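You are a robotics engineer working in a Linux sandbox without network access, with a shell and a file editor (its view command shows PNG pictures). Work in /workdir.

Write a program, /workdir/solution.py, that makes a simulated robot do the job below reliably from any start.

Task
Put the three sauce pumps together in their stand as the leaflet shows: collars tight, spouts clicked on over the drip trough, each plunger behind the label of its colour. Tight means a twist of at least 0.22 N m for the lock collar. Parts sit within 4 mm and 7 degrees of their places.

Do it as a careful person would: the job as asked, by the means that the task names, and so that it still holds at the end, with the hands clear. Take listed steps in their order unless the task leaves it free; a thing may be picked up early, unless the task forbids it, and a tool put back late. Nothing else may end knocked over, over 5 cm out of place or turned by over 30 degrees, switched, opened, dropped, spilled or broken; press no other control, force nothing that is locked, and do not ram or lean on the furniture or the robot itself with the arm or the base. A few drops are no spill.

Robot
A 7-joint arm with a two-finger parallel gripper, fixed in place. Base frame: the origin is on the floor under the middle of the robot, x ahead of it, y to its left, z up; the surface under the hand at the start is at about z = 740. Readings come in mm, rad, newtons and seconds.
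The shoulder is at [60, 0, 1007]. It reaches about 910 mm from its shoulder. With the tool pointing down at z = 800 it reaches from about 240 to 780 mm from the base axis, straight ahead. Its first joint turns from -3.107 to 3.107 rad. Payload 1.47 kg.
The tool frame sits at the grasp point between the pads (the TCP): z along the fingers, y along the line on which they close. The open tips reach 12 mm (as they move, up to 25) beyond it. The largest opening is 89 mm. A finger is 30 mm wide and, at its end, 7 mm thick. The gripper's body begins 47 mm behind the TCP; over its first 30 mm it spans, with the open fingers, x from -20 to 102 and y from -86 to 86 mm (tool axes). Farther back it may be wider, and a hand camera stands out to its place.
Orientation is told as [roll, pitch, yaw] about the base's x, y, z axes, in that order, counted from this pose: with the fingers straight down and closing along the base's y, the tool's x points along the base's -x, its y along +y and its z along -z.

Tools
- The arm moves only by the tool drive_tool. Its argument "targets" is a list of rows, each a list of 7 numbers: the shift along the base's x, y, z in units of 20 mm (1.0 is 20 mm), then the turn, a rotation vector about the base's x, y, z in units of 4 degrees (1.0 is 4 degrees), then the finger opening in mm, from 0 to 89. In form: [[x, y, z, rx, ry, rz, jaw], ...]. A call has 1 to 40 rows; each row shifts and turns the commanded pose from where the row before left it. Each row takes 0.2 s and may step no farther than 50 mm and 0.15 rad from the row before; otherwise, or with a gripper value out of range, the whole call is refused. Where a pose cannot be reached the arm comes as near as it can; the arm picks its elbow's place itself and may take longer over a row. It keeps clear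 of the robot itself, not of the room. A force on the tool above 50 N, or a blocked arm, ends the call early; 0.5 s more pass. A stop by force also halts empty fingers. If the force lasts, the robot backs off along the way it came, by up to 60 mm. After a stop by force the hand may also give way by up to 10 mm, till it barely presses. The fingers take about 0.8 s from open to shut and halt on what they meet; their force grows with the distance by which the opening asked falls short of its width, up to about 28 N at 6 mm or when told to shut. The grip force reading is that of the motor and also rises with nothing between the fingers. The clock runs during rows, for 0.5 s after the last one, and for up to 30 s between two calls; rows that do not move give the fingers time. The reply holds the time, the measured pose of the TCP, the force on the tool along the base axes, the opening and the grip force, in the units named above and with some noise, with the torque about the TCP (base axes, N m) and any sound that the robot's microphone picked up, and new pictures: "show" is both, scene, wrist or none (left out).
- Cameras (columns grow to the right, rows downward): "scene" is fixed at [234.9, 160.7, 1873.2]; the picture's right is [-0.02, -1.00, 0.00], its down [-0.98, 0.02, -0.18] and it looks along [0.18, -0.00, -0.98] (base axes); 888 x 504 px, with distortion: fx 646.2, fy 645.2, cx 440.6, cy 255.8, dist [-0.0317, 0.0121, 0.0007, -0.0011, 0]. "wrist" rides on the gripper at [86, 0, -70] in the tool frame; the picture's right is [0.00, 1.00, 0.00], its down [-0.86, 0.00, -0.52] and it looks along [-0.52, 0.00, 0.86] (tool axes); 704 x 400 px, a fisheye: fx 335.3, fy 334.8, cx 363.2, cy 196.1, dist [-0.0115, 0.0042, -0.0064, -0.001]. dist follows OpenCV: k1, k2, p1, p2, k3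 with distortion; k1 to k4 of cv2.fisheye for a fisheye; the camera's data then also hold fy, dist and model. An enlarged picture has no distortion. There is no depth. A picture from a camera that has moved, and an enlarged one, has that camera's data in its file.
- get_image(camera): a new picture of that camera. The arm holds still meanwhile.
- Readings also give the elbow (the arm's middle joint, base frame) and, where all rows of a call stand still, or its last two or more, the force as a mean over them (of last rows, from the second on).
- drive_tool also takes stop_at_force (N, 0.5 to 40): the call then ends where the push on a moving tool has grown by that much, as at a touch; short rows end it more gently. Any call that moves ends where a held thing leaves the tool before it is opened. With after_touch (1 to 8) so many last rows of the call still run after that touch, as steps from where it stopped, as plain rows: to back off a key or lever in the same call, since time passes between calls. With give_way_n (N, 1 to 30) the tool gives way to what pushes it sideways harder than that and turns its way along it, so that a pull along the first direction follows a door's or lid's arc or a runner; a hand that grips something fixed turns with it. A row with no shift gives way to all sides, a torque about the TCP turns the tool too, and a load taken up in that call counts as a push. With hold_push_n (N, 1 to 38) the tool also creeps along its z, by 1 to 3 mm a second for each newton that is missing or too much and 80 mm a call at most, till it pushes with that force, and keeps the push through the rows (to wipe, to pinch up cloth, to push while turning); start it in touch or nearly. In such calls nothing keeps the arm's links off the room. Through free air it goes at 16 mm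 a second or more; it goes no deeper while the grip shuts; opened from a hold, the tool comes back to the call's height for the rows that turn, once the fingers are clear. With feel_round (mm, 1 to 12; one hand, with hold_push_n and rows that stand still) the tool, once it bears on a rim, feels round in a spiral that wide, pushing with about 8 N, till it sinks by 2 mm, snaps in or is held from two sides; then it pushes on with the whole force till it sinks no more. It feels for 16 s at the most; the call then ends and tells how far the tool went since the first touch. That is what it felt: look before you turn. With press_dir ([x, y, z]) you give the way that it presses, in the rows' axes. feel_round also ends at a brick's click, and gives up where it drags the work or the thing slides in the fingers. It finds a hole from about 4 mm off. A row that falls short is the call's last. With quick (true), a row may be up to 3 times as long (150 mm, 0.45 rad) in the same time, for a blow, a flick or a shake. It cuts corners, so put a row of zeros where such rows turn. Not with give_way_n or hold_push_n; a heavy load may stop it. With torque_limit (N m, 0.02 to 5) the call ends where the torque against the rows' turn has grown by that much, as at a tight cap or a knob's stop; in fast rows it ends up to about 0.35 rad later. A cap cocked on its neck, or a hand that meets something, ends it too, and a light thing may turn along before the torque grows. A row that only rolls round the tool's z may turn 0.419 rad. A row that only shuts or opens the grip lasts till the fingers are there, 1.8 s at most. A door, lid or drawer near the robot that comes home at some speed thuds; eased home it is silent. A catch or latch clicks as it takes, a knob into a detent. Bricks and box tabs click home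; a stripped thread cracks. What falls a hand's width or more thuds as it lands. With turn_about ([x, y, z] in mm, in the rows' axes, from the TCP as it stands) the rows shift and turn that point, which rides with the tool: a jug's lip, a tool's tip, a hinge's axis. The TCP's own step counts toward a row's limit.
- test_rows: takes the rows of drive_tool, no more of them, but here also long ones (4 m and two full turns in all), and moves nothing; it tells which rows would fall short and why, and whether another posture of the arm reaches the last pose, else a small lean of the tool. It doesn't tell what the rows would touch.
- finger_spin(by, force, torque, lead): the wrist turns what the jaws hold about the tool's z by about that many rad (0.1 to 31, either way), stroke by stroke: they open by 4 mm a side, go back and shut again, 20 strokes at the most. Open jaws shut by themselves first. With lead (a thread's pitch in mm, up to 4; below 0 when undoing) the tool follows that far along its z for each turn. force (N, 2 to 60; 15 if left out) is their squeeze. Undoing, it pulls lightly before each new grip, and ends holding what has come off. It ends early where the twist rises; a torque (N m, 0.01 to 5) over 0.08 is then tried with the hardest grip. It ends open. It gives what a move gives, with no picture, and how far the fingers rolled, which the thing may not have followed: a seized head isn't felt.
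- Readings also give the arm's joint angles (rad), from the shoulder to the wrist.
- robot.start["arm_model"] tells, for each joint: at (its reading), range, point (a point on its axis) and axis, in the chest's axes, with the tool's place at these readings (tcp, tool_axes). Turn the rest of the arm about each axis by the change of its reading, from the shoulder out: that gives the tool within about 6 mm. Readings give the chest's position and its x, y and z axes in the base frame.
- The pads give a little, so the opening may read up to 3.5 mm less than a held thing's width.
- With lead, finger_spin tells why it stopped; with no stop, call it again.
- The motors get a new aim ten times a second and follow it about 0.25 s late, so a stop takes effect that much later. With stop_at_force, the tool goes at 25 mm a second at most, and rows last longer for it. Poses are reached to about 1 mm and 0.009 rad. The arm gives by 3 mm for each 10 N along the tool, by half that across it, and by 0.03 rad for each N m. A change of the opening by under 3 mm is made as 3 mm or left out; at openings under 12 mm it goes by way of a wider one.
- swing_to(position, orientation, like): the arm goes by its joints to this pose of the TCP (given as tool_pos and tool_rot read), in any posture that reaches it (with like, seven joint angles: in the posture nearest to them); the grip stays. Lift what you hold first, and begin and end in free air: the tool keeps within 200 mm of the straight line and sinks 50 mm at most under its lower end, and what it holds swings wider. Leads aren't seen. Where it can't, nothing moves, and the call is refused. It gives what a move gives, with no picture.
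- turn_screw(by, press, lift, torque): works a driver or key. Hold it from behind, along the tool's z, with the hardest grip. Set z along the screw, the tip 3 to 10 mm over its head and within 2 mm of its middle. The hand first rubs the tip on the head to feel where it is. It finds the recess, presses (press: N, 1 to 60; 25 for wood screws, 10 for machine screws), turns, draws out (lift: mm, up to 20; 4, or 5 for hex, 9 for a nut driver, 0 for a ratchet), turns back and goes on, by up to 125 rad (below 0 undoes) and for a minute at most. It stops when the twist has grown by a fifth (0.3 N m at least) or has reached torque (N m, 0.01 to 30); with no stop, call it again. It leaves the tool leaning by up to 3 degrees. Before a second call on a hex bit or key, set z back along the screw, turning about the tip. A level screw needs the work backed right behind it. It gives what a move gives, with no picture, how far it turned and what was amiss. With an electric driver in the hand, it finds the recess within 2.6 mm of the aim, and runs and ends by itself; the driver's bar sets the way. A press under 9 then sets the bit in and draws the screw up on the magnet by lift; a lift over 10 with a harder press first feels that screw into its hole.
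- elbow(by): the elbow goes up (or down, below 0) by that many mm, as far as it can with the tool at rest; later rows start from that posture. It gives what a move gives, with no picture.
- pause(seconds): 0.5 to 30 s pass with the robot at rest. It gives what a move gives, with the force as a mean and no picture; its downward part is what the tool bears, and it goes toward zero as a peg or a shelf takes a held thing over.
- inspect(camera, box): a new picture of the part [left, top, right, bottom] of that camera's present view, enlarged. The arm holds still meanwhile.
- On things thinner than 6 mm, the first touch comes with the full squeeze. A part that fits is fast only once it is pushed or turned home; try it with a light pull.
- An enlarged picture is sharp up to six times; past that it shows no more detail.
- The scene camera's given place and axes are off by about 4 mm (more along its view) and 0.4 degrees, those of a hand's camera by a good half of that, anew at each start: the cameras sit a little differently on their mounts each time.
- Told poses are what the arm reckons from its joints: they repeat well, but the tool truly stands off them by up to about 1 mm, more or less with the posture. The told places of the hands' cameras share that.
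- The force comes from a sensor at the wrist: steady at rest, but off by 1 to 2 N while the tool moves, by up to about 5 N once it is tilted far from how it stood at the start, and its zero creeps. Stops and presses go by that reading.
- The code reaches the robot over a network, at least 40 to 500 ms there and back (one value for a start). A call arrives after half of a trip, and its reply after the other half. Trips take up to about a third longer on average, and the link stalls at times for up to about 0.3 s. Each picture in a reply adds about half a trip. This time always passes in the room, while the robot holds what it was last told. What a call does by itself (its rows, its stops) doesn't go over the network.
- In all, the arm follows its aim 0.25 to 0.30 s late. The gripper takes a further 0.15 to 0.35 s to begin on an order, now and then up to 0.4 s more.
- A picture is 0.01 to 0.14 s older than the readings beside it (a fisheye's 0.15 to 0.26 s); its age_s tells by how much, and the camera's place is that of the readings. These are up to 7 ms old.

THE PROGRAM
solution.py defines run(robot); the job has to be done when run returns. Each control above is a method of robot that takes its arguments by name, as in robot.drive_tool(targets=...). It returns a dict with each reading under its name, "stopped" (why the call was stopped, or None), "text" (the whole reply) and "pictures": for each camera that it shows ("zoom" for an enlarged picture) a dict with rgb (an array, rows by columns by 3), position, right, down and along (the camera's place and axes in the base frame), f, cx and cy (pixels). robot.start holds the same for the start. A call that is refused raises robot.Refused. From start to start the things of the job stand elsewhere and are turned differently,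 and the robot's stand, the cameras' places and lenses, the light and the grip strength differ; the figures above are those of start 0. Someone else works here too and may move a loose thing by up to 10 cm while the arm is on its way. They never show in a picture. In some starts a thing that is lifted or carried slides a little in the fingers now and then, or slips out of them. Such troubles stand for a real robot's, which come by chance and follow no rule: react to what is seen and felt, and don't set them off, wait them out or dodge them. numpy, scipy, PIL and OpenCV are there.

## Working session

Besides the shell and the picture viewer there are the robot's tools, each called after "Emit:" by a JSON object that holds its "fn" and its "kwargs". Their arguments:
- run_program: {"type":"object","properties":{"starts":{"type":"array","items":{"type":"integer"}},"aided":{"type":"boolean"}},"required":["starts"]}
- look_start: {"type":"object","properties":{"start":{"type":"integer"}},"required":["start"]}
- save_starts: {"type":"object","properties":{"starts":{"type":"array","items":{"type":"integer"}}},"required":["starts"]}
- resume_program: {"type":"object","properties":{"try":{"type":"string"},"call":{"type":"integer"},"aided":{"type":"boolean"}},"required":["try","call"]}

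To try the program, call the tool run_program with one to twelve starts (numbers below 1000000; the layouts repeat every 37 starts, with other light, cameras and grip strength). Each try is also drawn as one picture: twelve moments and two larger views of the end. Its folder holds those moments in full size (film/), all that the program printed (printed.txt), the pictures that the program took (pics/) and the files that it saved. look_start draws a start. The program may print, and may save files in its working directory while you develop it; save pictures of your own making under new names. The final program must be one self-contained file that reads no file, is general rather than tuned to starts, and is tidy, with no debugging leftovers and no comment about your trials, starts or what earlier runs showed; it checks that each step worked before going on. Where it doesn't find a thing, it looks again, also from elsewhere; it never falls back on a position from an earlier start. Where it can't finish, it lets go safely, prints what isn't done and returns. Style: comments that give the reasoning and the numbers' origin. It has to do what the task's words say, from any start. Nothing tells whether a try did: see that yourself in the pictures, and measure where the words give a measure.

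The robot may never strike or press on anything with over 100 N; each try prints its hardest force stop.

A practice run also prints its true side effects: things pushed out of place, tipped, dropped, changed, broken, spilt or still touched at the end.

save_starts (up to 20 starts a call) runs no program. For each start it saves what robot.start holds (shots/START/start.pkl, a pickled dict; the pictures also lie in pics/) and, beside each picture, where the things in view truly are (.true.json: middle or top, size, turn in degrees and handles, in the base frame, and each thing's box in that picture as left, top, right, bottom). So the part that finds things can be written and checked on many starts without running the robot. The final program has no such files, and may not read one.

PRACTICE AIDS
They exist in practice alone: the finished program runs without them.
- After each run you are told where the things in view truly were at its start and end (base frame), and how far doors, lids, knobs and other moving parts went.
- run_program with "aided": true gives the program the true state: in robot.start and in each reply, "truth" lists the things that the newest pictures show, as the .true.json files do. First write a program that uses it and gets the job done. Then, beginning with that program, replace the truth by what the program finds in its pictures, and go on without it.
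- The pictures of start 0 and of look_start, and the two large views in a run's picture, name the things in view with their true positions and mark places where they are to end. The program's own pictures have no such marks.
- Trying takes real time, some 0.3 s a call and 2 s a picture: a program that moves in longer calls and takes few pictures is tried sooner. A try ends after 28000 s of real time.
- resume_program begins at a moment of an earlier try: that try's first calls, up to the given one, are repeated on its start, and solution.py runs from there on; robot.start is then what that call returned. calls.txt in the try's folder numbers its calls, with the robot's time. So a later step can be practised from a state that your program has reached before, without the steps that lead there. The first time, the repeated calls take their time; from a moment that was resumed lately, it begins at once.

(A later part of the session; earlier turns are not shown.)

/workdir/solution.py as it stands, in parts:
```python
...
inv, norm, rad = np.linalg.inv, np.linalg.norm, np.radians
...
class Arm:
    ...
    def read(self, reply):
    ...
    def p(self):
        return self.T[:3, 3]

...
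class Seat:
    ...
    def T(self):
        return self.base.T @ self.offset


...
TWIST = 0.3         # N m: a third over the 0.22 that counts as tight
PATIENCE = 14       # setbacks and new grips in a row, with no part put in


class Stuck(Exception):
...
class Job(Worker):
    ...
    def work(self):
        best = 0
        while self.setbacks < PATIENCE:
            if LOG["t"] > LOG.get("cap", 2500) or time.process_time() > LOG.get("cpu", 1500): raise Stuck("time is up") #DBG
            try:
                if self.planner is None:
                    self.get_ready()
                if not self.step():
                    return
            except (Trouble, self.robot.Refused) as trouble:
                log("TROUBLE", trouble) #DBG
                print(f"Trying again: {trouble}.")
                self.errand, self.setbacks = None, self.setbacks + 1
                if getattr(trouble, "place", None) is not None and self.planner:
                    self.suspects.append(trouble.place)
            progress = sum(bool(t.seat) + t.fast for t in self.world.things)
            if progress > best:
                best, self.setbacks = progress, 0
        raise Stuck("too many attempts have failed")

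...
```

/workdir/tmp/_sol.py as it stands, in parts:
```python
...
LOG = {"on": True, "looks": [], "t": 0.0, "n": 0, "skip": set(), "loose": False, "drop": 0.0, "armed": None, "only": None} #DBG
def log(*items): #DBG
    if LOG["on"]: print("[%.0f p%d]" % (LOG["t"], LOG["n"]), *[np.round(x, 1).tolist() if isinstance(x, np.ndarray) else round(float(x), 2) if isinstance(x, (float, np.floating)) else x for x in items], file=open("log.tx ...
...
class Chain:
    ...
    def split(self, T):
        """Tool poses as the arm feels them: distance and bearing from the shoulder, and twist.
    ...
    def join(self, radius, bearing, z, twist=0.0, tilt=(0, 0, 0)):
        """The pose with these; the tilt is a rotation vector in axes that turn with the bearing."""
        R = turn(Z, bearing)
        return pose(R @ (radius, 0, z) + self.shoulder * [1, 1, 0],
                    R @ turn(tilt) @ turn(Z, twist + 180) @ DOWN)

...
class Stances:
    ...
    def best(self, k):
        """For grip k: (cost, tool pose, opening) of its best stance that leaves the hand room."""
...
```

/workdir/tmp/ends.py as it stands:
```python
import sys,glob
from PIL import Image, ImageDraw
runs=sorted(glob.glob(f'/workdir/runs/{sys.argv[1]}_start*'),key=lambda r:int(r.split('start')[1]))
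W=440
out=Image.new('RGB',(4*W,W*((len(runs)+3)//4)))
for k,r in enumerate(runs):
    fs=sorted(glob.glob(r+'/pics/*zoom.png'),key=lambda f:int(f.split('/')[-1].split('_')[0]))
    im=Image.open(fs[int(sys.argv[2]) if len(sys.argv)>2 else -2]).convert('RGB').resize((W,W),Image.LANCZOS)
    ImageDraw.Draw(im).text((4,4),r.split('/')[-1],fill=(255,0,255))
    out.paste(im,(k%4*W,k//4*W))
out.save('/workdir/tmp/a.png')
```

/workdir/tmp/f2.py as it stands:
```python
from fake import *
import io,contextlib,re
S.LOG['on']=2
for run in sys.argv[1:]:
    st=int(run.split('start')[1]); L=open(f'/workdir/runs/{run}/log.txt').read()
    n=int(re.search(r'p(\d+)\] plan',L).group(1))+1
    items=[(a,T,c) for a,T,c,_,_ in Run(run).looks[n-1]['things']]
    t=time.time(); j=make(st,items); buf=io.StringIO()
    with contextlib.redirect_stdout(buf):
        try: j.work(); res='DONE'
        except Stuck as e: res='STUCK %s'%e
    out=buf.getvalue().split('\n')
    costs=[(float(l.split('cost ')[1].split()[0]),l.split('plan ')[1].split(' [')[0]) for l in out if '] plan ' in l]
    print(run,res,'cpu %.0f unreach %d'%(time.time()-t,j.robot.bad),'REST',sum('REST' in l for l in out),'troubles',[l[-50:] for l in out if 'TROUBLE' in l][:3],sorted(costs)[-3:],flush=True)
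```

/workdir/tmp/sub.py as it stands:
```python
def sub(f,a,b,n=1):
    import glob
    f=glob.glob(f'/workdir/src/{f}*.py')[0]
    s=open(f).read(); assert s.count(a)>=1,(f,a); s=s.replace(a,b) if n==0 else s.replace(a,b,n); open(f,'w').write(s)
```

```bash
cd /workdir; for f in runs/01[89]_start*/log.txt runs/02*_start*/log.txt; do echo $(grep "END" $f | awk '{print $1, $4}' | tr -d '[') $(grep -c "no way" $f) $(grep -c STUCK $f) $(dirname $f | cut -c6-); done | sort -k2 -n -r | head -12; cat src/00_about.py; sed -n 1,22p src/10_geometry.py; cat tmp/build.sh
```

```text
936 1758.75 0 1 020_start234
1183 1704.71 7 1 021_start271
981 1025.87 8 1 021_start267
1549 998.8 0 0 020_start227
1779 879.51 1 0 019_start188
2545 816.05 2 1 019_start196
2596 723.93 6 1 020_start222
1433 453.9 0 0 020_start228
1289 439.33 0 0 019_start204
1303 359.43 0 0 018_start166
1383 326.84 0 0 021_start262
1660 296.75 0 0 020_start253
"""Put three sauce pumps together in their stand, in the leaflet's order: drip trough, jars, lids,
barrels, lock collars, spouts, plungers.

Seeing. The hand's camera looks over the whole bench. Each thing has a model of its edges, which is
first searched for in the pictures and then fitted to them. The stand, seen from three sides, also
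gives the camera's error on its mount, and its labels give the order of the colours.

Handling. A part is looked at again just before it is gripped, with a grip that leaves the hand room
both there and at the seat. Over the seat one picture shows part and seat together, and the part is
lowered by feel. Collars are turned till they hold the twist, and spouts pushed till they click.

Checking. Each part is looked at in its seat, and the whole stand at the end. What has been moved or
has slipped is searched for anew, and laid down for a better grip if need be.
"""
import functools
import itertools

import cv2
import numpy as np
from scipy.spatial import ConvexHull
from scipy.spatial.transform import Rotation

# ---------------------------------------------------------------------------------------------
# Geometry. Lengths are in mm, and a pose is a 4 x 4 matrix in the base frame unless said so.
# ---------------------------------------------------------------------------------------------

X, Y, Z = np.eye(3)
DOWN = np.diag([-1.0, 1.0, -1.0])       # the tool's axes when it reads [0, 0, 0]
inv, norm, rad = np.linalg.inv, np.linalg.norm, np.radians


def unit(v):
    return v / np.maximum(norm(v, axis=-1, keepdims=True), 1e-9)


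def turn(axis, degrees=None):
#!/bin/sh
# build.sh dbg|final
cd /workdir
if [ "$1" = final ]; then cat src/*.py | grep -v '#DBG' > solution.py; else cat src/*.py > solution.py; fi
python3 -c "import ast;ast.parse(open('solution.py').read())"; wc -l solution.py
```

```bash
cd /workdir/tmp; cat > e.py <<'E'
from sub import sub
sub('10_' if 'import itertools' in open('/workdir/src/10_geometry.py').read() else '00_','import itertools\n','import itertools\nimport time\n')
sub('70_','''PATIENCE = 14       # setbacks and new grips in a row, with no part put in
''','''PATIENCE = 14       # setbacks and new grips in a row, with no part put in
THINKING = 2000     # s of computing, some twenty times what the job takes with nothing amiss
''')
sub('70_','''        best = 0
        while self.setbacks < PATIENCE:
''','''        best, began = 0, time.process_time()
        while self.setbacks < PATIENCE and time.process_time() - began < THINKING:
''')
E
python3 e.py; cd ..; mkdir -p dev/src_023; cp src/* dev/src_023/; tmp/build.sh dbg; cp solution.py dev/solution_023_dbg.py; (cd tmp; timeout 200 python3 f2.py 021_start262 2>&1 | tail -3 | cut -c1-200); tmp/build.sh final; cp solution.py dev/solution_023_final.py; python3 tmp/names.py solution.py | cut -c1-400; awk 'length>100' solution.py; grep -nE "DBG|LOG|log\(|pickle|open\(|truth|\bstart [0-9]|trial" solution.py; python3 -c "
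import time;t=time.time();import solution;print('import ok',round(time.time()-t,1))"; python3 -m pyflakes solution.py 2>&1 | head
```

```text
2493 solution.py
021_start262 DONE cpu 44 unreach 0 REST 1 troubles [] [(4.82, 'drip trough'), (5.47, 'lid'), (7.52, 'red plunger')]
2409 solution.py
undefined top self
unused local skin 110 step
unused local uprights 199 length
unused local uprights 199 width
unused local uprights 199 z
unused local uprights 199 x
unused local uprights 199 step
unused local rounded_rim 213 radius
unused local rounded_rim 213 z
unused local rounded_rim 213 rounding
unused local bend 219 x
unused local bend 219 z
unused local at 268 T
unused local hand_balls 425 end
unused local hand_balls 425 half
unused local __init__ 505 lines
unused local search 703 shape
unused local search 703 most
unused local of 843 shapes
unused local solids 858 but
unused local forget 867 gone
unused local between 937 place
unused local between 937 radius
unused local between 937 rays
unused local colours 942 points
unused local colours 942 others
unused local fitted 974 knob
unused local fitted 974 circle
unused local leads 1059 level
unused local leads 1059 known
unused local follow_up 1079 T
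unused local follow_up 1079 eye
unused local covering 1570 seat
unused local covering 1570 way
unused local strays 1575 stand
unused local make_room 1667 t
unused local true_camera 1777 starts
unused local look_at 1892 column
unused local open_seats 1992 places
unused local open_seats 1992 depth
unused local open_seats 1992 taken
unused local put_down 2292 gap
unused def run
unused global run
100
667:        self.rgb, log = rgb / white.astype(np.float32), np.log(rgb + 25.0)
import ok 0.9
python3.13: No module named pyflakes
```

```bash
cd /workdir; python3 - <<'E'
import re
src=''.join(open(f).read() for f in sorted(__import__('glob').glob('src/*.py')))
L=src.split('\n')
for i,l in enumerate(L):
    if '#DBG' in l and not l.startswith(('import','LOG','def ','class ','DEV')) and i>200:
        s=l.strip()
        if not s.startswith(('log(','if LOG','if best[0]: log')): print(i,s[:150])
E
```

```text
201 seats = job.open_seats() #DBG
202 if not seats: return #DBG
203 LOG["skip"].add(seats[0].shape.name); COUNTS[seats[0].shape] = len(job.world.of(seats[0].shape)) #DBG
1322 LOG["t"] = reply["t"] #DBG
1323 if self.stopped or "heard" in reply["text"]: log("  arm", self.p, self.width, self.force, (self.stopped or "")[:70], [x for x in reply["text"].split("
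1847 F = inv(near[0].told) @ near[0].camera; log("stand", T[:3, 3], heading(T[:3, 0]), support.mean(), "first", np.array(error), "fix", F[:3, 3], np.degree
1934 keep_look(self) #DBG
2053 if shape.name in LOG["skip"]: continue #DBG
2202 arm_drop(self, thing) #DBG
2255 d = inv(frame) @ seen.T @ inv(thing.T) @ frame #DBG
2292 if getattr(thing, "bent", 0) and seat.final: self.grip = Grip(pose(R=turn(Y, thing.bent)) @ self.grip.G, self.grip.width) #DBG
2481 robot = dev_robot(robot) #DBG
2483 dev_work(job) #DBG
```

```bash
cd /workdir; grep -n -A3 "def top" solution.py; sed -n 1,24p solution.py; tail -16 solution.py; grep -n -B1 -A1 '^$' solution.py >/dev/null; python3 - <<'E'
import re
s=open('/workdir/solution.py').read()
print('triple blank',len(re.findall(r'\n\n\n\n',s)))
E
```

```text
94:    def top(self):
95-        return self.T[2, 3] + np.abs(self.T[2, :3]) @ self.half
96-
97-    def local(self, points):
"""Put three sauce pumps together in their stand, in the leaflet's order: drip trough, jars, lids,
barrels, lock collars, spouts, plungers.

Seeing. The hand's camera looks over the whole bench. Each thing has a model of its edges, which is
first searched for in the pictures and then fitted to them. The stand, seen from three sides, also
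gives the camera's error on its mount, and its labels give the order of the colours.

Handling. A part is looked at again just before it is gripped, with a grip that leaves the hand room
both there and at the seat. Over the seat one picture shows part and seat together, and the part is
lowered by feel. Collars are turned till they hold the twist, and spouts pushed till they click.

Checking. Each part is looked at in its seat, and the whole stand at the end. What has been moved or
has slipped is searched for anew, and laid down for a better grip if need be.
"""
import functools
import itertools
import time

import cv2
import numpy as np
from scipy.spatial import ConvexHull
from scipy.spatial.transform import Rotation

# ---------------------------------------------------------------------------------------------
        for shape, *_ in STEPS:
            done = [t for t in self.world.of(shape)
                    if t.seat and (t.fast or shape not in (COLLAR, SPOUT))]
            if len(done) < COUNTS[shape]:
                yield f"{shape.name} ({len(done)} of {COUNTS[shape]} in place)"


def run(robot):
    job = Job(robot)
    try:
        job.work()
        print("The three pumps are put together.")
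    except Stuck as reason:
        print(f"Stopping, as {reason}. Not done: {', '.join(job.undone())}.")
    finally:
        job.withdraw()
triple blank 1
```

Emit:
{"fn": "run_program", "kwargs": {"starts": [301,305,308,311,314,317,320,323,326,329,331,335]}}

```text
start 301: the program ran to its end; ended at 1431 s after 570 calls; force stops 0; side effects: none; picture: runs/023_start301/film.png
truly, at the start (base frame, mm): sauce stand middle [343.0, 357.0, 759.0], turned -46.0 degrees; sauce jar middle [94.0, 753.0, 803.0], turned -25.0 degrees; sauce jar middle [145.0, 622.0, 803.0], turned -42.0 degrees; sauce jar middle [210.0, 563.0, 803.0], turned -42.0 degrees; pump lid middle [44.0, 511.0, 761.0], turned -42.0 degrees; pump lid middle [-21.0, 570.0, 761.0], turned -42.0 degrees; pump barrel middle [688.0, 251.0, 804.0], turned 0.0 degrees; red plunger middle [517.0, 258.0, 794.0], turned -45.0 degrees; pump barrel middle [674.0, 51.0, 804.0], turned -24.0 degrees; yellow plunger middle [561.0, 214.0, 794.0], turned -45.0 degrees; pump lid middle [102.0, 439.0, 761.0], turned 142.0 degrees; pump barrel middle [773.0, 186.0, 804.0], turned -18.0 degrees; brown plunger middle [605.0, 171.0, 794.0], turned -45.0 degrees; drip trough middle [610.0, 69.0, 758.0], turned 45.0 degrees; lock collar middle [389.0, 130.0, 756.0], turned -45.0 degrees; pump spout middle [454.0, 195.0, 776.0], turned -45.0 degrees
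truly, at the end (base frame, mm): sauce stand middle [343.0, 357.0, 759.0], turned -46.0 degrees; sauce jar middle [306.0, 446.0, 803.0], turned -46.0 degrees; sauce jar middle [369.0, 382.0, 803.0], turned -45.0 degrees; sauce jar middle [431.0, 317.0, 803.0], turned -45.0 degrees; pump lid middle [430.0, 316.0, 864.0], turned -44.0 degrees; pump lid middle [369.0, 381.0, 864.0], turned -45.0 degrees; pump barrel middle [382.0, 394.0, 830.0], turned 31.0 degrees; red plunger middle [97.0, 474.0, 760.0], turned -124.0 degrees; pump barrel middle [319.0, 458.0, 830.0], turned 37.0 degrees; yellow plunger middle [560.0, 215.0, 794.0], turned -45.0 degrees; pump lid middle [306.0, 445.0, 864.0], turned -45.0 degrees; pump barrel middle [442.0, 330.0, 830.0], turned 13.0 degrees; brown plunger middle [604.0, 171.0, 794.0], turned -45.0 degrees; drip trough middle [281.0, 299.0, 758.0], turned -46.0 degrees; lock collar middle [443.0, 329.0, 878.0], turned -24.0 degrees; pump spout middle [464.0, 219.0, 757.0], turned -164.0 degrees
Trying again: the jar slipped out of the fingers.
Trying again: the spout slipped out of the fingers.
Trying again: there is no way to take hold of the spout.
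Trying again: there is no way to take hold of the spout.
Trying again: there is no way to take hold of the spout.
Trying again: there is no way to take hold of the spout.
Trying again: there is no way to take hold of the spout.
Trying again: there is no way to take hold of the spout.
Trying again: there is no way to take hold of the spout.
Trying again: there is no way to take hold of the spout.
Trying again: the spout needs another plan.
Trying again: the spout needs another plan.
Trying again: the fingers did not close on the spout.
Trying again: the fingers did not close on the spout.
Stopping, as too many attempts have failed. Not done: spout (2 of 3 in place), plunger (0 of 3 in place).

start 305: the program ran to its end; ended at 1676 s after 607 calls; force stops 0; side effects: none; picture: runs/023_start305/film.png
truly, at the start (base frame, mm): sauce stand middle [440.0, -25.0, 759.0], turned -90.0 degrees; sauce jar middle [505.0, 373.0, 803.0], turned -90.0 degrees; sauce jar middle [505.0, 285.0, 803.0], turned -90.0 degrees; sauce jar middle [529.0, 184.0, 803.0], turned -60.0 degrees; pump lid middle [355.0, 285.0, 761.0], turned -90.0 degrees; pump lid middle [355.0, 373.0, 761.0], turned -90.0 degrees; pump barrel middle [552.0, -233.0, 812.0], turned -90.0 degrees; red plunger middle [498.0, -233.0, 794.0], turned -90.0 degrees; pump barrel middle [552.0, -295.0, 812.0], turned -90.0 degrees; yellow plunger middle [498.0, -295.0, 794.0], turned -90.0 degrees; pump lid middle [355.0, 197.0, 761.0], turned -90.0 degrees; pump barrel middle [552.0, -357.0, 812.0], turned -90.0 degrees; brown plunger middle [498.0, -357.0, 794.0], turned -90.0 degrees; drip trough middle [430.0, -432.0, 758.0], turned 0.0 degrees; lock collar middle [312.0,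 -220.0, 756.0], turned -56.0 degrees; pump spout middle [409.0, -233.0, 776.0], turned -90.0 degrees
truly, at the end (base frame, mm): sauce stand middle [440.0, -25.0, 759.0], turned -90.0 degrees; sauce jar middle [477.0, 64.0, 803.0], turned -89.0 degrees; sauce jar middle [475.0, -26.0, 803.0], turned -90.0 degrees; sauce jar middle [477.0, -115.0, 803.0], turned -90.0 degrees; pump lid middle [476.0, -115.0, 864.0], turned -90.0 degrees; pump lid middle [475.0, -26.0, 864.0], turned -90.0 degrees; pump barrel middle [494.0, -116.0, 830.0], turned -75.0 degrees; red plunger middle [498.0, -229.0, 794.0], turned -90.0 degrees; pump barrel middle [495.0, 63.0, 830.0], turned -45.0 degrees; yellow plunger middle [497.0, -291.0, 794.0], turned -90.0 degrees; pump lid middle [477.0, 64.0, 864.0], turned -89.0 degrees; pump barrel middle [493.0, -26.0, 830.0], turned -61.0 degrees; brown plunger middle [498.0, -353.0, 794.0], turned -90.0 degrees; drip trough middle [356.0, -25.0, 758.0], turned -90.0 degrees; lock collar middle [494.0, -115.0, 878.0], turned -35.0 degrees; pump spout middle [401.0, -26.0, 895.0], turned -90.0 degrees
Trying again: the spout does not go home.
Trying again: the spout slipped out of the fingers.
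Trying again: there is no way to take hold of the spout.
Trying again: the spout needs another plan.
Trying again: there is no way to take hold of the spout.
Trying again: there is no way to take hold of the spout.
Trying again: there is no way to take hold of the spout.
Stopping, as too many attempts have failed. Not done: spout (2 of 3 in place), plunger (0 of 3 in place).

start 308: the program ran to its end; ended at 1108 s after 516 calls; force stops 0; side effects: none; picture: runs/023_start308/film.png
truly, at the start (base frame, mm): sauce stand middle [439.0, 115.0, 759.0], turned -95.0 degrees; sauce jar middle [562.0, 520.0, 803.0], turned -96.0 degrees; sauce jar middle [500.0, 435.0, 803.0], turned -89.0 degrees; sauce jar middle [502.0, 347.0, 803.0], turned -89.0 degrees; pump lid middle [350.0, 432.0, 761.0], turned -89.0 degrees; pump lid middle [332.0, 519.0, 761.0], turned -98.0 degrees; pump barrel middle [552.0, -83.0, 812.0], turned -90.0 degrees; red plunger middle [498.0, -83.0, 794.0], turned -90.0 degrees; pump barrel middle [552.0, -145.0, 812.0], turned -90.0 degrees; yellow plunger middle [498.0, -145.0, 794.0], turned -90.0 degrees; pump lid middle [352.0, 344.0, 761.0], turned -89.0 degrees; pump barrel middle [598.0, -210.0, 804.0], turned 83.0 degrees; brown plunger middle [498.0, -207.0, 794.0], turned -90.0 degrees; drip trough middle [430.0, -282.0, 758.0], turned 0.0 degrees; lock collar middle [317.0, -83.0, 756.0], turned -90.0 degrees; pump spout middle [409.0, -83.0, 776.0], turned -90.0 degrees
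truly, at the end (base frame, mm): sauce stand middle [439.0, 115.0, 759.0], turned -95.0 degrees; sauce jar middle [482.0, 202.0, 803.0], turned -94.0 degrees; sauce jar middle [474.0, 111.0, 803.0], turned -95.0 degrees; sauce jar middle [467.0, 22.0, 803.0], turned -95.0 degrees; pump lid middle [473.0, 111.0, 864.0], turned -95.0 degrees; pump lid middle [483.0, 201.0, 864.0], turned -94.0 degrees; pump barrel middle [500.0, 200.0, 830.0], turned -49.0 degrees; red plunger middle [500.0, 200.0, 891.0], turned -50.0 degrees; pump barrel middle [490.0, 110.0, 830.0], turned -64.0 degrees; yellow plunger middle [491.0, 110.0, 891.0], turned -65.0 degrees; pump lid middle [466.0, 22.0, 864.0], turned -95.0 degrees; pump barrel middle [484.0, 20.0, 830.0], turned 109.0 degrees; brown plunger middle [484.0, 20.0, 891.0], turned -66.0 degrees; drip trough middle [355.0, 123.0, 758.0], turned 85.0 degrees; lock collar middle [484.0, 20.0, 878.0], turned -106.0 degrees; pump spout middle [399.0, 117.0, 895.0], turned -94.0 degrees
The three pumps are put together.

start 311: the program ran to its end; ended at 1236 s after 531 calls; force stops 0; side effects: none; picture: runs/023_start311/film.png
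truly, at the start (base frame, mm): sauce stand middle [310.0, 389.0, 759.0], turned -45.0 degrees; sauce jar middle [102.0, 794.0, 801.0], turned -59.0 degrees; sauce jar middle [110.0, 662.0, 803.0], turned -42.0 degrees; sauce jar middle [175.0, 603.0, 803.0], turned -42.0 degrees; pump lid middle [9.0, 551.0, 761.0], turned -42.0 degrees; pump lid middle [-56.0, 610.0, 761.0], turned -42.0 degrees; pump barrel middle [520.0, 332.0, 812.0], turned -45.0 degrees; red plunger middle [481.0, 294.0, 794.0], turned -45.0 degrees; pump barrel middle [712.0, 319.0, 804.0], turned 103.0 degrees; yellow plunger middle [525.0, 250.0, 794.0], turned -45.0 degrees; pump lid middle [75.0, 492.0, 761.0], turned -42.0 degrees; pump barrel middle [641.0, 261.0, 804.0], turned 118.0 degrees; brown plunger middle [569.0, 206.0, 794.0], turned -45.0 degrees; drip trough middle [585.0, 110.0, 758.0], turned 42.0 degrees; lock collar middle [354.0, 166.0, 756.0], turned -45.0 degrees; pump spout middle [419.0, 231.0, 776.0], turned -45.0 degrees
truly, at the end (base frame, mm): sauce stand middle [310.0, 389.0, 759.0], turned -45.0 degrees; sauce jar middle [272.0, 479.0, 803.0], turned -44.0 degrees; sauce jar middle [336.0, 413.0, 803.0], turned -45.0 degrees; sauce jar middle [400.0, 351.0, 803.0], turned -45.0 degrees; pump lid middle [335.0, 413.0, 864.0], turned -44.0 degrees; pump lid middle [273.0, 479.0, 864.0], turned -43.0 degrees; pump barrel middle [286.0, 493.0, 830.0], turned -13.0 degrees; red plunger middle [285.0, 493.0, 891.0], turned -14.0 degrees; pump barrel middle [411.0, 364.0, 830.0], turned 121.0 degrees; yellow plunger middle [347.0, 428.0, 891.0], turned -16.0 degrees; pump lid middle [399.0, 350.0, 864.0], turned -45.0 degrees; pump barrel middle [347.0,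 427.0, 830.0], turned 147.0 degrees; brown plunger middle [412.0, 364.0, 891.0], turned -18.0 degrees; drip trough middle [251.0, 331.0, 758.0], turned 135.0 degrees; lock collar middle [412.0, 363.0, 878.0], turned -39.0 degrees; pump spout middle [347.0, 297.0, 895.0], turned -44.0 degrees
Trying again: the fingers did not close on the collar.
The three pumps are put together.

start 314: the program ran to its end; ended at 1159 s after 509 calls; force stops 0; side effects: none; picture: runs/023_start314/film.png
truly, at the start (base frame, mm): sauce stand middle [483.0, 142.0, 759.0], turned -89.0 degrees; sauce jar middle [553.0, 529.0, 803.0], turned -88.0 degrees; sauce jar middle [601.0, 445.0, 803.0], turned -80.0 degrees; sauce jar middle [558.0, 352.0, 803.0], turned -88.0 degrees; pump lid middle [405.0, 436.0, 761.0], turned -88.0 degrees; pump lid middle [403.0, 524.0, 761.0], turned -88.0 degrees; pump barrel middle [602.0, -83.0, 812.0], turned -90.0 degrees; red plunger middle [548.0, -83.0, 794.0], turned -90.0 degrees; pump barrel middle [684.0, -220.0, 804.0], turned 139.0 degrees; yellow plunger middle [548.0, -145.0, 794.0], turned -90.0 degrees; pump lid middle [408.0, 347.0, 761.0], turned -88.0 degrees; pump barrel middle [602.0, -207.0, 812.0], turned -90.0 degrees; brown plunger middle [548.0, -207.0, 794.0], turned -90.0 degrees; drip trough middle [480.0, -282.0, 758.0], turned 0.0 degrees; lock collar middle [367.0, -83.0, 756.0], turned -90.0 degrees; pump spout middle [459.0, -83.0, 776.0], turned -90.0 degrees
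truly, at the end (base frame, mm): sauce stand middle [483.0, 142.0, 759.0], turned -89.0 degrees; sauce jar middle [517.0, 233.0, 803.0], turned -88.0 degrees; sauce jar middle [518.0, 143.0, 803.0], turned -88.0 degrees; sauce jar middle [520.0, 53.0, 803.0], turned -88.0 degrees; pump lid middle [518.0, 143.0, 864.0], turned -88.0 degrees; pump lid middle [517.0, 233.0, 864.0], turned -88.0 degrees; pump barrel middle [538.0, 53.0, 830.0], turned -73.0 degrees; red plunger middle [535.0, 233.0, 891.0], turned -40.0 degrees; pump barrel middle [535.0, 233.0, 830.0], turned -175.0 degrees; yellow plunger middle [537.0, 143.0, 891.0], turned -57.0 degrees; pump lid middle [520.0, 53.0, 864.0], turned -88.0 degrees; pump barrel middle [536.0, 143.0, 830.0], turned -58.0 degrees; brown plunger middle [538.0, 53.0, 891.0], turned -70.0 degrees; drip trough middle [399.0, 141.0, 758.0], turned 91.0 degrees; lock collar middle [538.0, 53.0, 878.0], turned -129.0 degrees; pump spout middle [446.0, 50.0, 895.0], turned -88.0 degrees
The three pumps are put together.

start 317: the program ran to its end; ended at 1251 s after 543 calls; force stops 0; side effects: none; picture: runs/023_start317/film.png
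truly, at the start (base frame, mm): sauce stand middle [326.0, 432.0, 759.0], turned -47.0 degrees; sauce jar middle [132.0, 801.0, 803.0], turned -147.0 degrees; sauce jar middle [169.0, 684.0, 803.0], turned -43.0 degrees; sauce jar middle [227.0, 637.0, 803.0], turned -43.0 degrees; pump lid middle [60.0, 589.0, 761.0], turned -43.0 degrees; pump lid middle [-35.0, 642.0, 761.0], turned 173.0 degrees; pump barrel middle [555.0, 367.0, 812.0], turned -45.0 degrees; red plunger middle [517.0, 329.0, 794.0], turned -45.0 degrees; pump barrel middle [627.0, 325.0, 812.0], turned -177.0 degrees; yellow plunger middle [561.0, 285.0, 794.0], turned -45.0 degrees; pump lid middle [124.0, 528.0, 761.0], turned -43.0 degrees; pump barrel middle [769.0, 242.0, 804.0], turned 81.0 degrees; brown plunger middle [605.0, 241.0, 794.0], turned -45.0 degrees; drip trough middle [609.0, 140.0, 758.0], turned 45.0 degrees; lock collar middle [389.0, 201.0, 756.0], turned -45.0 degrees; pump spout middle [454.0, 266.0, 776.0], turned -45.0 degrees
truly, at the end (base frame, mm): sauce stand middle [326.0, 432.0, 759.0], turned -47.0 degrees; sauce jar middle [292.0, 521.0, 803.0], turned 133.0 degrees; sauce jar middle [353.0, 455.0, 803.0], turned -47.0 degrees; sauce jar middle [415.0, 390.0, 803.0], turned -47.0 degrees; pump lid middle [353.0, 454.0, 864.0], turned -47.0 degrees; pump lid middle [292.0, 520.0, 864.0], turned -47.0 degrees; pump barrel middle [367.0, 467.0, 830.0], turned -16.0 degrees; red plunger middle [306.0, 533.0, 891.0], turned -19.0 degrees; pump barrel middle [306.0, 533.0, 830.0], turned -135.0 degrees; yellow plunger middle [367.0, 467.0, 891.0], turned -15.0 degrees; pump lid middle [415.0, 390.0, 864.0], turned -47.0 degrees; pump barrel middle [429.0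, 403.0, 830.0], turned 109.0 degrees; brown plunger middle [429.0, 403.0, 891.0], turned -31.0 degrees; drip trough middle [264.0, 376.0, 758.0], turned 133.0 degrees; lock collar middle [429.0, 403.0, 878.0], turned -43.0 degrees; pump spout middle [362.0, 339.0, 895.0], turned -46.0 degrees
Trying again: the drip trough slipped out of the fingers.
Trying again: the jar slipped out of the fingers.
The three pumps are put together.

start 320: the program ran to its end; ended at 1230 s after 530 calls; force stops 0; side effects: none; picture: runs/023_start320/film.png
truly, at the start (base frame, mm): sauce stand middle [420.0, 356.0, 759.0], turned -47.0 degrees; sauce jar middle [195.0, 716.0, 803.0], turned -37.0 degrees; sauce jar middle [216.0, 627.0, 803.0], turned -43.0 degrees; sauce jar middle [281.0, 567.0, 803.0], turned -43.0 degrees; pump lid middle [114.0, 517.0, 761.0], turned -43.0 degrees; pump lid middle [50.0, 577.0, 761.0], turned -43.0 degrees; pump barrel middle [626.0, 296.0, 812.0], turned -45.0 degrees; red plunger middle [588.0, 258.0, 794.0], turned -45.0 degrees; pump barrel middle [670.0, 252.0, 812.0], turned -45.0 degrees; yellow plunger middle [631.0, 214.0, 794.0], turned -45.0 degrees; pump lid middle [179.0, 457.0, 761.0], turned -43.0 degrees; pump barrel middle [829.0, 203.0, 804.0], turned -22.0 degrees; brown plunger middle [675.0, 170.0, 794.0], turned -45.0 degrees; drip trough middle [680.0, 69.0, 758.0], turned 45.0 degrees; lock collar middle [460.0, 130.0, 756.0], turned -45.0 degrees; pump spout middle [525.0, 195.0, 776.0], turned -45.0 degrees
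truly, at the end (base frame, mm): sauce stand middle [420.0, 356.0, 759.0], turned -47.0 degrees; sauce jar middle [385.0, 446.0, 803.0], turned -46.0 degrees; sauce jar middle [447.0, 381.0, 803.0], turned -46.0 degrees; sauce jar middle [509.0, 314.0, 803.0], turned -47.0 degrees; pump lid middle [448.0, 381.0, 864.0], turned -46.0 degrees; pump lid middle [385.0, 445.0, 864.0], turned -46.0 degrees; pump barrel middle [399.0, 458.0, 830.0], turned -16.0 degrees; red plunger middle [399.0, 459.0, 891.0], turned -14.0 degrees; pump barrel middle [462.0, 393.0, 830.0], turned -17.0 degrees; yellow plunger middle [462.0, 393.0, 891.0], turned -16.0 degrees; pump lid middle [509.0, 315.0, 864.0], turned -46.0 degrees; pump barrel middle [523.0, 327.0, 830.0], turned -41.0 degrees; brown plunger middle [523.0, 327.0, 891.0], turned -28.0 degrees; drip trough middle [360.0, 298.0, 758.0], turned 133.0 degrees; lock collar middle [398.0, 458.0, 878.0], turned 5.0 degrees; pump spout middle [455.0, 264.0, 895.0], turned -46.0 degrees
Trying again: the jar slipped out of the fingers.
The three pumps are put together.

start 323: the program ran to its end; ended at 1146 s after 525 calls; force stops 0; side effects: none; picture: runs/023_start323/film.png
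truly, at the start (base frame, mm): sauce stand middle [437.0, 390.0, 759.0], turned 139.0 degrees; sauce jar middle [164.0, 699.0, 803.0], turned -43.0 degrees; sauce jar middle [229.0, 639.0, 803.0], turned -43.0 degrees; sauce jar middle [294.0, 580.0, 803.0], turned -43.0 degrees; pump lid middle [127.0, 529.0, 761.0], turned -43.0 degrees; pump lid middle [62.0, 589.0, 761.0], turned -43.0 degrees; pump barrel middle [626.0, 296.0, 812.0], turned -45.0 degrees; red plunger middle [588.0, 258.0, 794.0], turned -45.0 degrees; pump barrel middle [808.0, 207.0, 804.0], turned -71.0 degrees; yellow plunger middle [631.0, 214.0, 794.0], turned -45.0 degrees; pump lid middle [192.0, 469.0, 761.0], turned -43.0 degrees; pump barrel middle [698.0, 254.0, 812.0], turned -142.0 degrees; brown plunger middle [675.0, 171.0, 794.0], turned -45.0 degrees; drip trough middle [680.0, 69.0, 758.0], turned 45.0 degrees; lock collar middle [460.0, 130.0, 756.0], turned -45.0 degrees; pump spout middle [525.0, 195.0, 776.0], turned -45.0 degrees
truly, at the end (base frame, mm): sauce stand middle [437.0, 390.0, 759.0], turned 139.0 degrees; sauce jar middle [345.0, 424.0, 803.0], turned -41.0 degrees; sauce jar middle [414.0, 364.0, 803.0], turned -41.0 degrees; sauce jar middle [482.0, 305.0, 803.0], turned -41.0 degrees; pump lid middle [414.0, 365.0, 864.0], turned 139.0 degrees; pump lid middle [482.0, 305.0, 864.0], turned 139.0 degrees; pump barrel middle [333.0, 412.0, 830.0], turned -27.0 degrees; red plunger middle [471.0, 291.0, 891.0], turned -37.0 degrees; pump barrel middle [471.0, 291.0, 830.0], turned -4.0 degrees; yellow plunger middle [403.0, 352.0, 891.0], turned -24.0 degrees; pump lid middle [345.0, 425.0, 864.0], turned 139.0 degrees; pump barrel middle [402.0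, 351.0, 830.0], turned -108.0 degrees; brown plunger middle [334.0, 412.0, 891.0], turned -8.0 degrees; drip trough middle [493.0, 452.0, 758.0], turned -41.0 degrees; lock collar middle [334.0, 411.0, 878.0], turned -5.0 degrees; pump spout middle [531.0, 361.0, 895.0], turned 139.0 degrees
Trying again: the jar slipped out of the fingers.
The three pumps are put together.

start 326: the program ran to its end; ended at 1216 s after 595 calls; force stops 0; side effects: none; picture: runs/023_start326/film.png
truly, at the start (base frame, mm): sauce stand middle [273.0, 409.0, 759.0], turned -43.0 degrees; sauce jar middle [58.0, 727.0, 803.0], turned -45.0 degrees; sauce jar middle [129.0, 688.0, 803.0], turned -43.0 degrees; sauce jar middle [182.0, 602.0, 803.0], turned -45.0 degrees; pump lid middle [-5.0, 535.0, 761.0], turned 125.0 degrees; pump lid middle [-48.0, 621.0, 761.0], turned -45.0 degrees; pump barrel middle [647.0, 87.0, 804.0], turned 85.0 degrees; red plunger middle [481.0, 294.0, 794.0], turned -45.0 degrees; pump barrel middle [723.0, 212.0, 804.0], turned 77.0 degrees; yellow plunger middle [525.0, 250.0, 794.0], turned -45.0 degrees; pump lid middle [76.0, 496.0, 761.0], turned -45.0 degrees; pump barrel middle [649.0, 270.0, 804.0], turned 3.0 degrees; brown plunger middle [569.0, 206.0, 794.0], turned -45.0 degrees; drip trough middle [574.0, 105.0, 758.0], turned 45.0 degrees; lock collar middle [354.0, 166.0, 756.0], turned -45.0 degrees; pump spout middle [419.0, 231.0, 776.0], turned -45.0 degrees
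truly, at the end (base frame, mm): sauce stand middle [273.0, 409.0, 759.0], turned -43.0 degrees; sauce jar middle [232.0, 496.0, 803.0], turned -43.0 degrees; sauce jar middle [297.0, 434.0, 803.0], turned -42.0 degrees; sauce jar middle [363.0, 373.0, 803.0], turned -42.0 degrees; pump lid middle [297.0, 433.0, 864.0], turned -42.0 degrees; pump lid middle [231.0, 496.0, 864.0], turned -42.0 degrees; pump barrel middle [243.0, 509.0, 830.0], turned 147.0 degrees; red plunger middle [243.0, 509.0, 891.0], turned -16.0 degrees; pump barrel middle [375.0, 386.0, 830.0], turned 109.0 degrees; yellow plunger middle [308.0, 447.0, 891.0], turned -14.0 degrees; pump lid middle [364.0, 373.0, 864.0], turned -42.0 degrees; pump barrel middle [309.0, 446.0, 830.0], turned 41.0 degrees; brown plunger middle [376.0, 387.0, 891.0], turned -25.0 degrees; drip trough middle [215.0, 349.0, 758.0], turned 137.0 degrees; lock collar middle [376.0, 386.0, 878.0], turned -82.0 degrees; pump spout middle [314.0, 318.0, 895.0], turned -42.0 degrees
Trying again: the lid slipped out of the fingers.
Trying again: the lid slipped out of the fingers.
Trying again: the lid slipped out of the fingers.
Trying again: the red plunger slipped out of the fingers.
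The three pumps are put together.

start 329: the program ran to its end; ended at 1217 s after 561 calls; force stops 0; side effects: none; picture: runs/023_start329/film.png
truly, at the start (base frame, mm): sauce stand middle [369.0, 389.0, 759.0], turned -44.0 degrees; sauce jar middle [155.0, 737.0, 803.0], turned -43.0 degrees; sauce jar middle [202.0, 668.0, 803.0], turned -39.0 degrees; sauce jar middle [270.0, 612.0, 803.0], turned -39.0 degrees; pump lid middle [107.0, 551.0, 761.0], turned -39.0 degrees; pump lid middle [9.0, 615.0, 761.0], turned 132.0 degrees; pump barrel middle [590.0, 332.0, 812.0], turned -45.0 degrees; red plunger middle [552.0, 294.0, 794.0], turned -45.0 degrees; pump barrel middle [745.0, 273.0, 804.0], turned -86.0 degrees; yellow plunger middle [596.0, 250.0, 794.0], turned -45.0 degrees; pump lid middle [175.0, 496.0, 761.0], turned -39.0 degrees; pump barrel middle [678.0, 244.0, 812.0], turned -45.0 degrees; brown plunger middle [653.0, 192.0, 761.0], turned 108.0 degrees; drip trough middle [645.0, 105.0, 758.0], turned 45.0 degrees; lock collar middle [424.0, 166.0, 756.0], turned -45.0 degrees; pump spout middle [489.0, 231.0, 776.0], turned -45.0 degrees
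truly, at the end (base frame, mm): sauce stand middle [369.0, 389.0, 759.0], turned -44.0 degrees; sauce jar middle [329.0, 477.0, 803.0], turned -44.0 degrees; sauce jar middle [395.0, 415.0, 803.0], turned -43.0 degrees; sauce jar middle [460.0, 353.0, 803.0], turned -44.0 degrees; pump lid middle [394.0, 415.0, 864.0], turned -43.0 degrees; pump lid middle [330.0, 476.0, 864.0], turned -44.0 degrees; pump barrel middle [406.0, 429.0, 830.0], turned -27.0 degrees; red plunger middle [343.0, 490.0, 891.0], turned -12.0 degrees; pump barrel middle [474.0, 366.0, 830.0], turned -52.0 degrees; yellow plunger middle [406.0, 429.0, 891.0], turned -28.0 degrees; pump lid middle [461.0, 353.0, 864.0], turned -44.0 degrees; pump barrel middle [343.0, 489.0, 830.0], turned 1.0 degrees; brown plunger middle [474.0, 367.0, 891.0], turned 18.0 degrees; drip trough middle [310.0, 328.0, 758.0], turned 136.0 degrees; lock collar middle [473.0, 366.0, 878.0], turned -40.0 degrees; pump spout middle [409.0, 299.0, 895.0], turned -44.0 degrees
Trying again: the jar is not as it was seen before.
The three pumps are put together.

start 331: the program ran to its end; ended at 1094 s after 521 calls; force stops 0; side effects: none; picture: runs/023_start331/film.png
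truly, at the start (base frame, mm): sauce stand middle [441.0, 32.0, 759.0], turned -98.0 degrees; sauce jar middle [505.0, 423.0, 803.0], turned -90.0 degrees; sauce jar middle [505.0, 335.0, 803.0], turned -90.0 degrees; sauce jar middle [523.0, 247.0, 803.0], turned 87.0 degrees; pump lid middle [355.0, 335.0, 761.0], turned -90.0 degrees; pump lid middle [355.0, 423.0, 761.0], turned -90.0 degrees; pump barrel middle [626.0, -375.0, 804.0], turned -77.0 degrees; red plunger middle [498.0, -183.0, 794.0], turned -90.0 degrees; pump barrel middle [552.0, -245.0, 812.0], turned -90.0 degrees; yellow plunger middle [498.0, -245.0, 794.0], turned -90.0 degrees; pump lid middle [355.0, 247.0, 761.0], turned -90.0 degrees; pump barrel middle [516.0, -440.0, 804.0], turned -69.0 degrees; brown plunger middle [498.0, -307.0, 794.0], turned -90.0 degrees; drip trough middle [430.0, -382.0, 758.0], turned 0.0 degrees; lock collar middle [317.0, -183.0, 756.0], turned -90.0 degrees; pump spout middle [409.0, -183.0, 776.0], turned -90.0 degrees
truly, at the end (base frame, mm): sauce stand middle [441.0, 32.0, 759.0], turned -98.0 degrees; sauce jar middle [491.0, 115.0, 803.0], turned -98.0 degrees; sauce jar middle [477.0, 26.0, 803.0], turned -98.0 degrees; sauce jar middle [464.0, -63.0, 803.0], turned 82.0 degrees; pump lid middle [463.0, -63.0, 864.0], turned -97.0 degrees; pump lid middle [477.0, 26.0, 864.0], turned -97.0 degrees; pump barrel middle [482.0, -65.0, 830.0], turned -84.0 degrees; red plunger middle [509.0, 114.0, 891.0], turned -52.0 degrees; pump barrel middle [494.0, 25.0, 830.0], turned -52.0 degrees; yellow plunger middle [495.0, 24.0, 891.0], turned -52.0 degrees; pump lid middle [491.0, 115.0, 864.0], turned -97.0 degrees; brown plunger middle [482.0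, -65.0, 891.0], turned -63.0 degrees; drip trough middle [359.0, 44.0, 758.0], turned 82.0 degrees; lock collar middle [481.0, -65.0, 878.0], turned -76.0 degrees; pump spout middle [390.0, -53.0, 895.0], turned -97.0 degrees; lock collar middle [495.0, 24.0, 878.0], turned -47.0 degrees
The three pumps are put together.

start 335: the program ran to its end; ended at 1249 s after 562 calls; force stops 0; side effects: none; picture: runs/023_start335/film.png
truly, at the start (base frame, mm): sauce stand middle [285.0, 469.0, 759.0], turned -49.0 degrees; sauce jar middle [62.0, 812.0, 803.0], turned -43.0 degrees; sauce jar middle [160.0, 794.0, 803.0], turned 130.0 degrees; sauce jar middle [191.0, 692.0, 803.0], turned -43.0 degrees; pump lid middle [7.0, 615.0, 761.0], turned -35.0 degrees; pump lid middle [-40.0, 701.0, 761.0], turned -43.0 degrees; pump barrel middle [520.0, 402.0, 812.0], turned -45.0 degrees; red plunger middle [481.0, 364.0, 794.0], turned -45.0 degrees; pump barrel middle [735.0, 306.0, 804.0], turned 95.0 degrees; yellow plunger middle [525.0, 320.0, 794.0], turned -45.0 degrees; pump lid middle [91.0, 565.0, 761.0], turned 132.0 degrees; pump barrel middle [664.0, 371.0, 804.0], turned 116.0 degrees; brown plunger middle [569.0, 277.0, 794.0], turned -45.0 degrees; drip trough middle [574.0, 175.0, 758.0], turned 45.0 degrees; lock collar middle [354.0, 236.0, 756.0], turned -45.0 degrees; pump spout middle [419.0, 301.0, 776.0], turned -45.0 degrees
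truly, at the end (base frame, mm): sauce stand middle [285.0, 469.0, 759.0], turned -49.0 degrees; sauce jar middle [252.0, 560.0, 803.0], turned -48.0 degrees; sauce jar middle [311.0, 492.0, 803.0], turned 131.0 degrees; sauce jar middle [371.0, 425.0, 803.0], turned -49.0 degrees; pump lid middle [371.0, 425.0, 864.0], turned -48.0 degrees; pump lid middle [311.0, 491.0, 864.0], turned -49.0 degrees; pump barrel middle [264.0, 572.0, 830.0], turned -17.0 degrees; red plunger middle [264.0, 573.0, 891.0], turned 1.0 degrees; pump barrel middle [384.0, 436.0, 830.0], turned -43.0 degrees; yellow plunger middle [325.0, 504.0, 891.0], turned -20.0 degrees; pump lid middle [251.0, 560.0, 864.0], turned -47.0 degrees; pump barrel middle [324.0, 504.0, 830.0], turned 145.0 degrees; brown plunger middle [384.0, 437.0, 891.0], turned -23.0 degrees; drip trough middle [220.0, 416.0, 761.0], turned 131.0 degrees; lock collar middle [265.0, 572.0, 878.0], turned 18.0 degrees; pump spout middle [315.0, 375.0, 895.0], turned -48.0 degrees
Trying again: the drip trough slipped out of the fingers.
Trying again: the barrel slipped out of the fingers.
Trying again: the brown plunger slipped out of the fingers.
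The three pumps are put together.
```

```bash
cd /workdir; ls runs/023_start301 runs/023_start301/pics | head -20; python3 tmp/ends.py 023 -2; grep -c . runs/023_start305/calls.txt; cat runs/023_start305/printed.txt
```

```text
runs/023_start301:
calls.txt
film
film.png
pics
printed.txt
solution.py

runs/023_start301/pics:
000_scene.json
000_scene.png
000_wrist.json
000_wrist.png
003_zoom.json
003_zoom.png
005_zoom.json
005_zoom.png
008_zoom.json
008_zoom.png
010_zoom.json
607
Trying again: the spout does not go home.
Trying again: the spout slipped out of the fingers.
Trying again: there is no way to take hold of the spout.
Trying again: the spout needs another plan.
Trying again: there is no way to take hold of the spout.
Trying again: there is no way to take hold of the spout.
Trying again: there is no way to take hold of the spout.
Stopping, as too many attempts have failed. Not done: spout (2 of 3 in place), plunger (0 of 3 in place).
```

View /workdir/tmp/a.png

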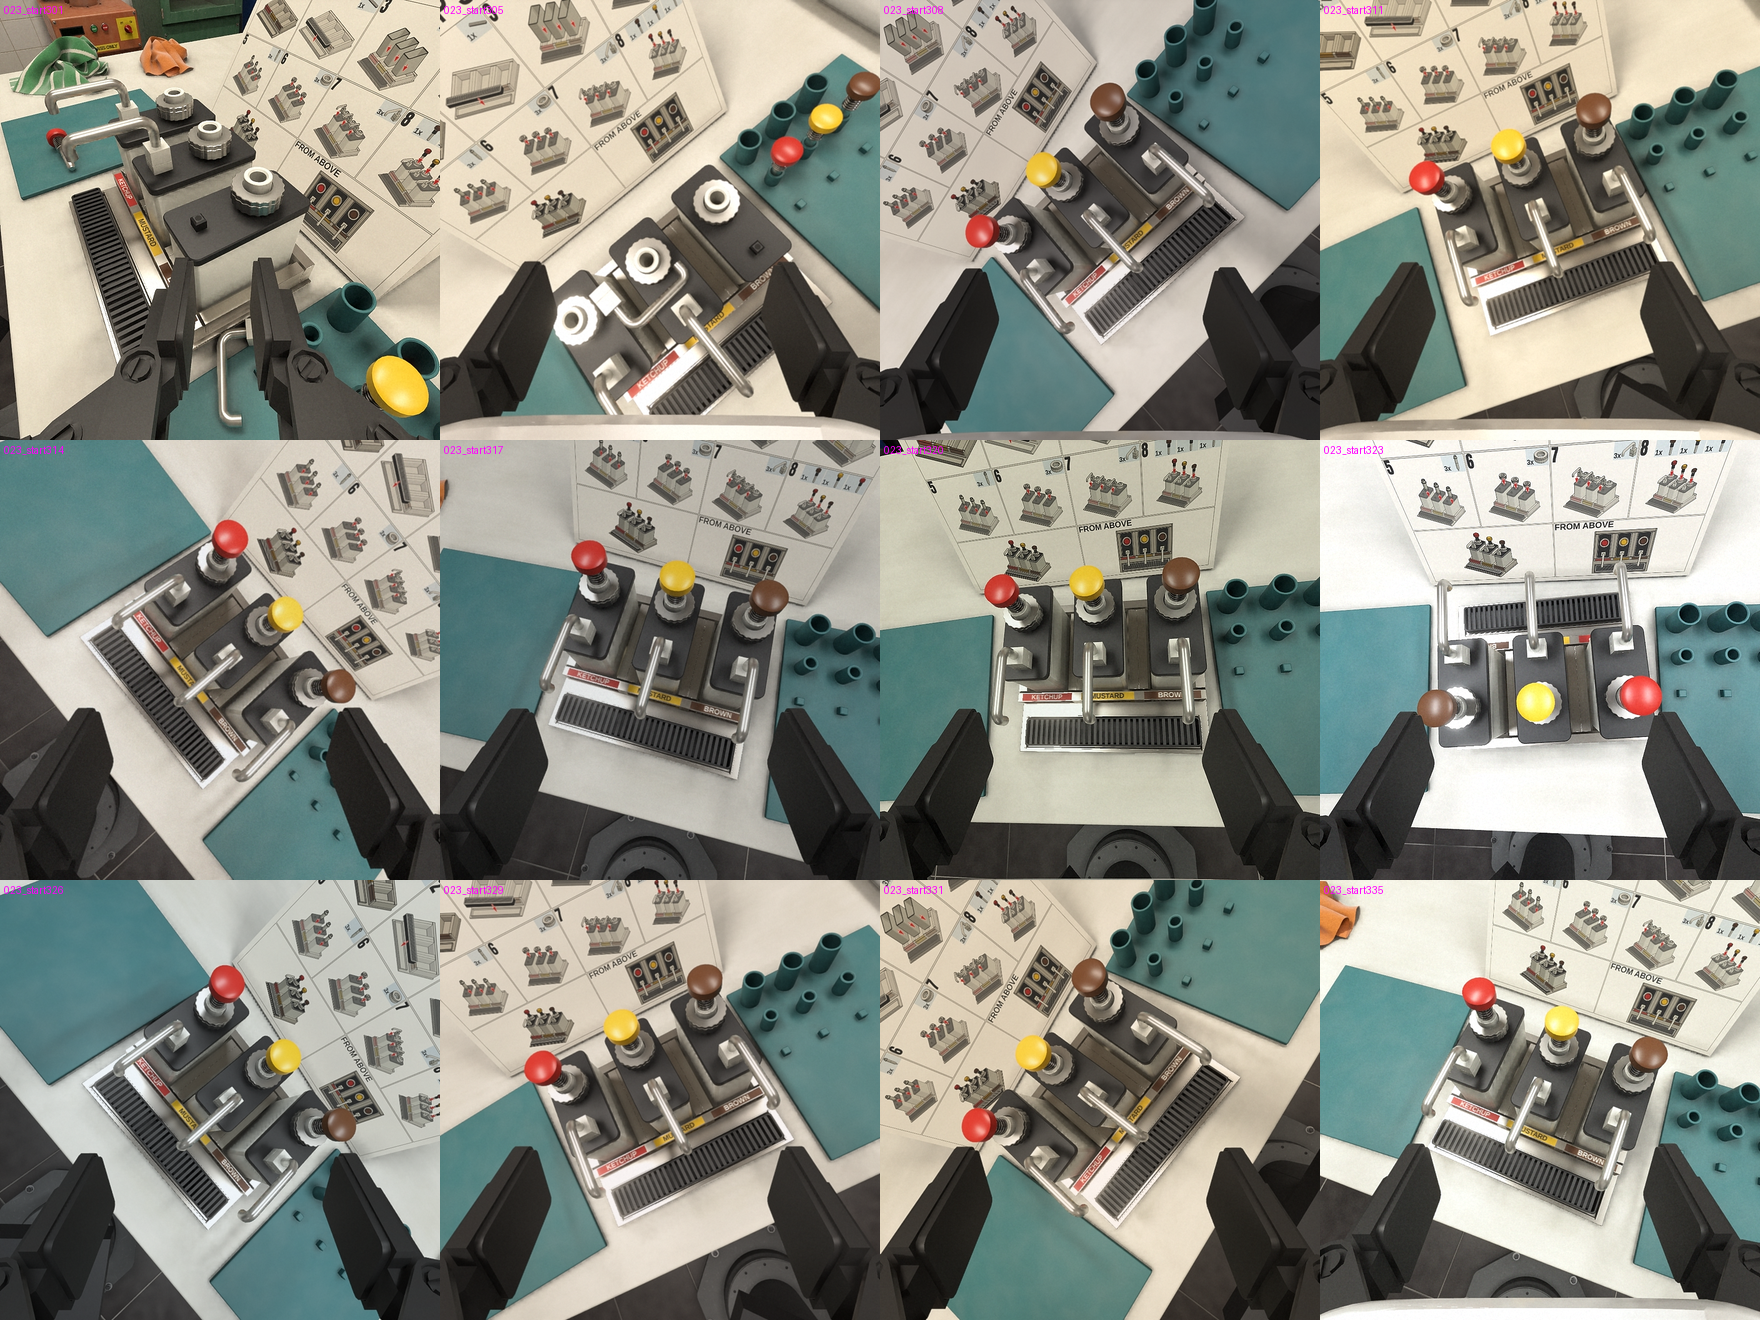

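```bash
cd /workdir; cmp solution.py runs/023_start335/solution.py && echo "solution.py is the tested file"; python3 - <<'E'
import numpy as np
# true end positions: stand (x, y, turn), trough (x, y, z), jars (x, y)
D={308:((439,115,-95),(355,123,758),[(482,202),(474,111),(467,22)]),
311:((310,389,-45),(251,331,758),[(272,479),(336,413),(400,351)]),
314:((483,142,-89),(399,141,758),[(517,233),(518,143),(520,53)]),
317:((326,432,-47),(264,376,758),[(292,521),(353,455),(415,390)]),
320:((420,356,-47),(360,298,758),[(385,446),(447,381),(509,314)]),
323:((437,390,139),(493,452,758),[(482,305),(414,364),(345,424)]),
326:((273,409,-43),(215,349,758),[(232,496),(297,434),(363,373)]),
329:((369,389,-44),(310,328,758),[(329,477),(395,415),(460,353)]),
331:((441,32,-98),(359,44,758),[(491,115),(477,26),(464,-63)]),
335:((285,469,-49),(220,416,761),[(252,560),(311,492),(371,425)])}
for k,(s,t,J) in D.items():
    a=np.radians(s[2]+90); R=np.array([[np.cos(a),-np.sin(a)],[np.sin(a),np.cos(a)]]); loc=lambda p:R.T@(np.array(p[:2])-s[:2])
    print(k,'trough off',round(float(np.linalg.norm([*(loc(t)-(-85,0)),t[2]-758])),1),'jars off',[round(float(np.linalg.norm(loc(j)-(35,y))),1) for j,y in zip(J,(90,0,-90))])
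E
```

```text
solution.py is the tested file
308 trough off 0.9 jars off [0.5, 1.0, 1.0]
311 trough off 2.4 jars off [1.8, 1.5, 1.8]
314 trough off 1.1 jars off [0.7, 0.4, 0.6]
317 trough off 2.0 jars off [1.9, 1.7, 2.0]
320 trough off 2.2 jars off [0.8, 1.8, 2.0]
323 trough off 2.2 jars off [0.5, 0.4, 1.8]
326 trough off 2.2 jars off [1.0, 0.6, 0.4]
329 trough off 0.2 jars off [0.5, 1.9, 2.4]
331 trough off 2.2 jars off [3.1, 1.8, 1.3]
335 trough off 4.2 jars off [0.4, 0.4, 1.1]
```

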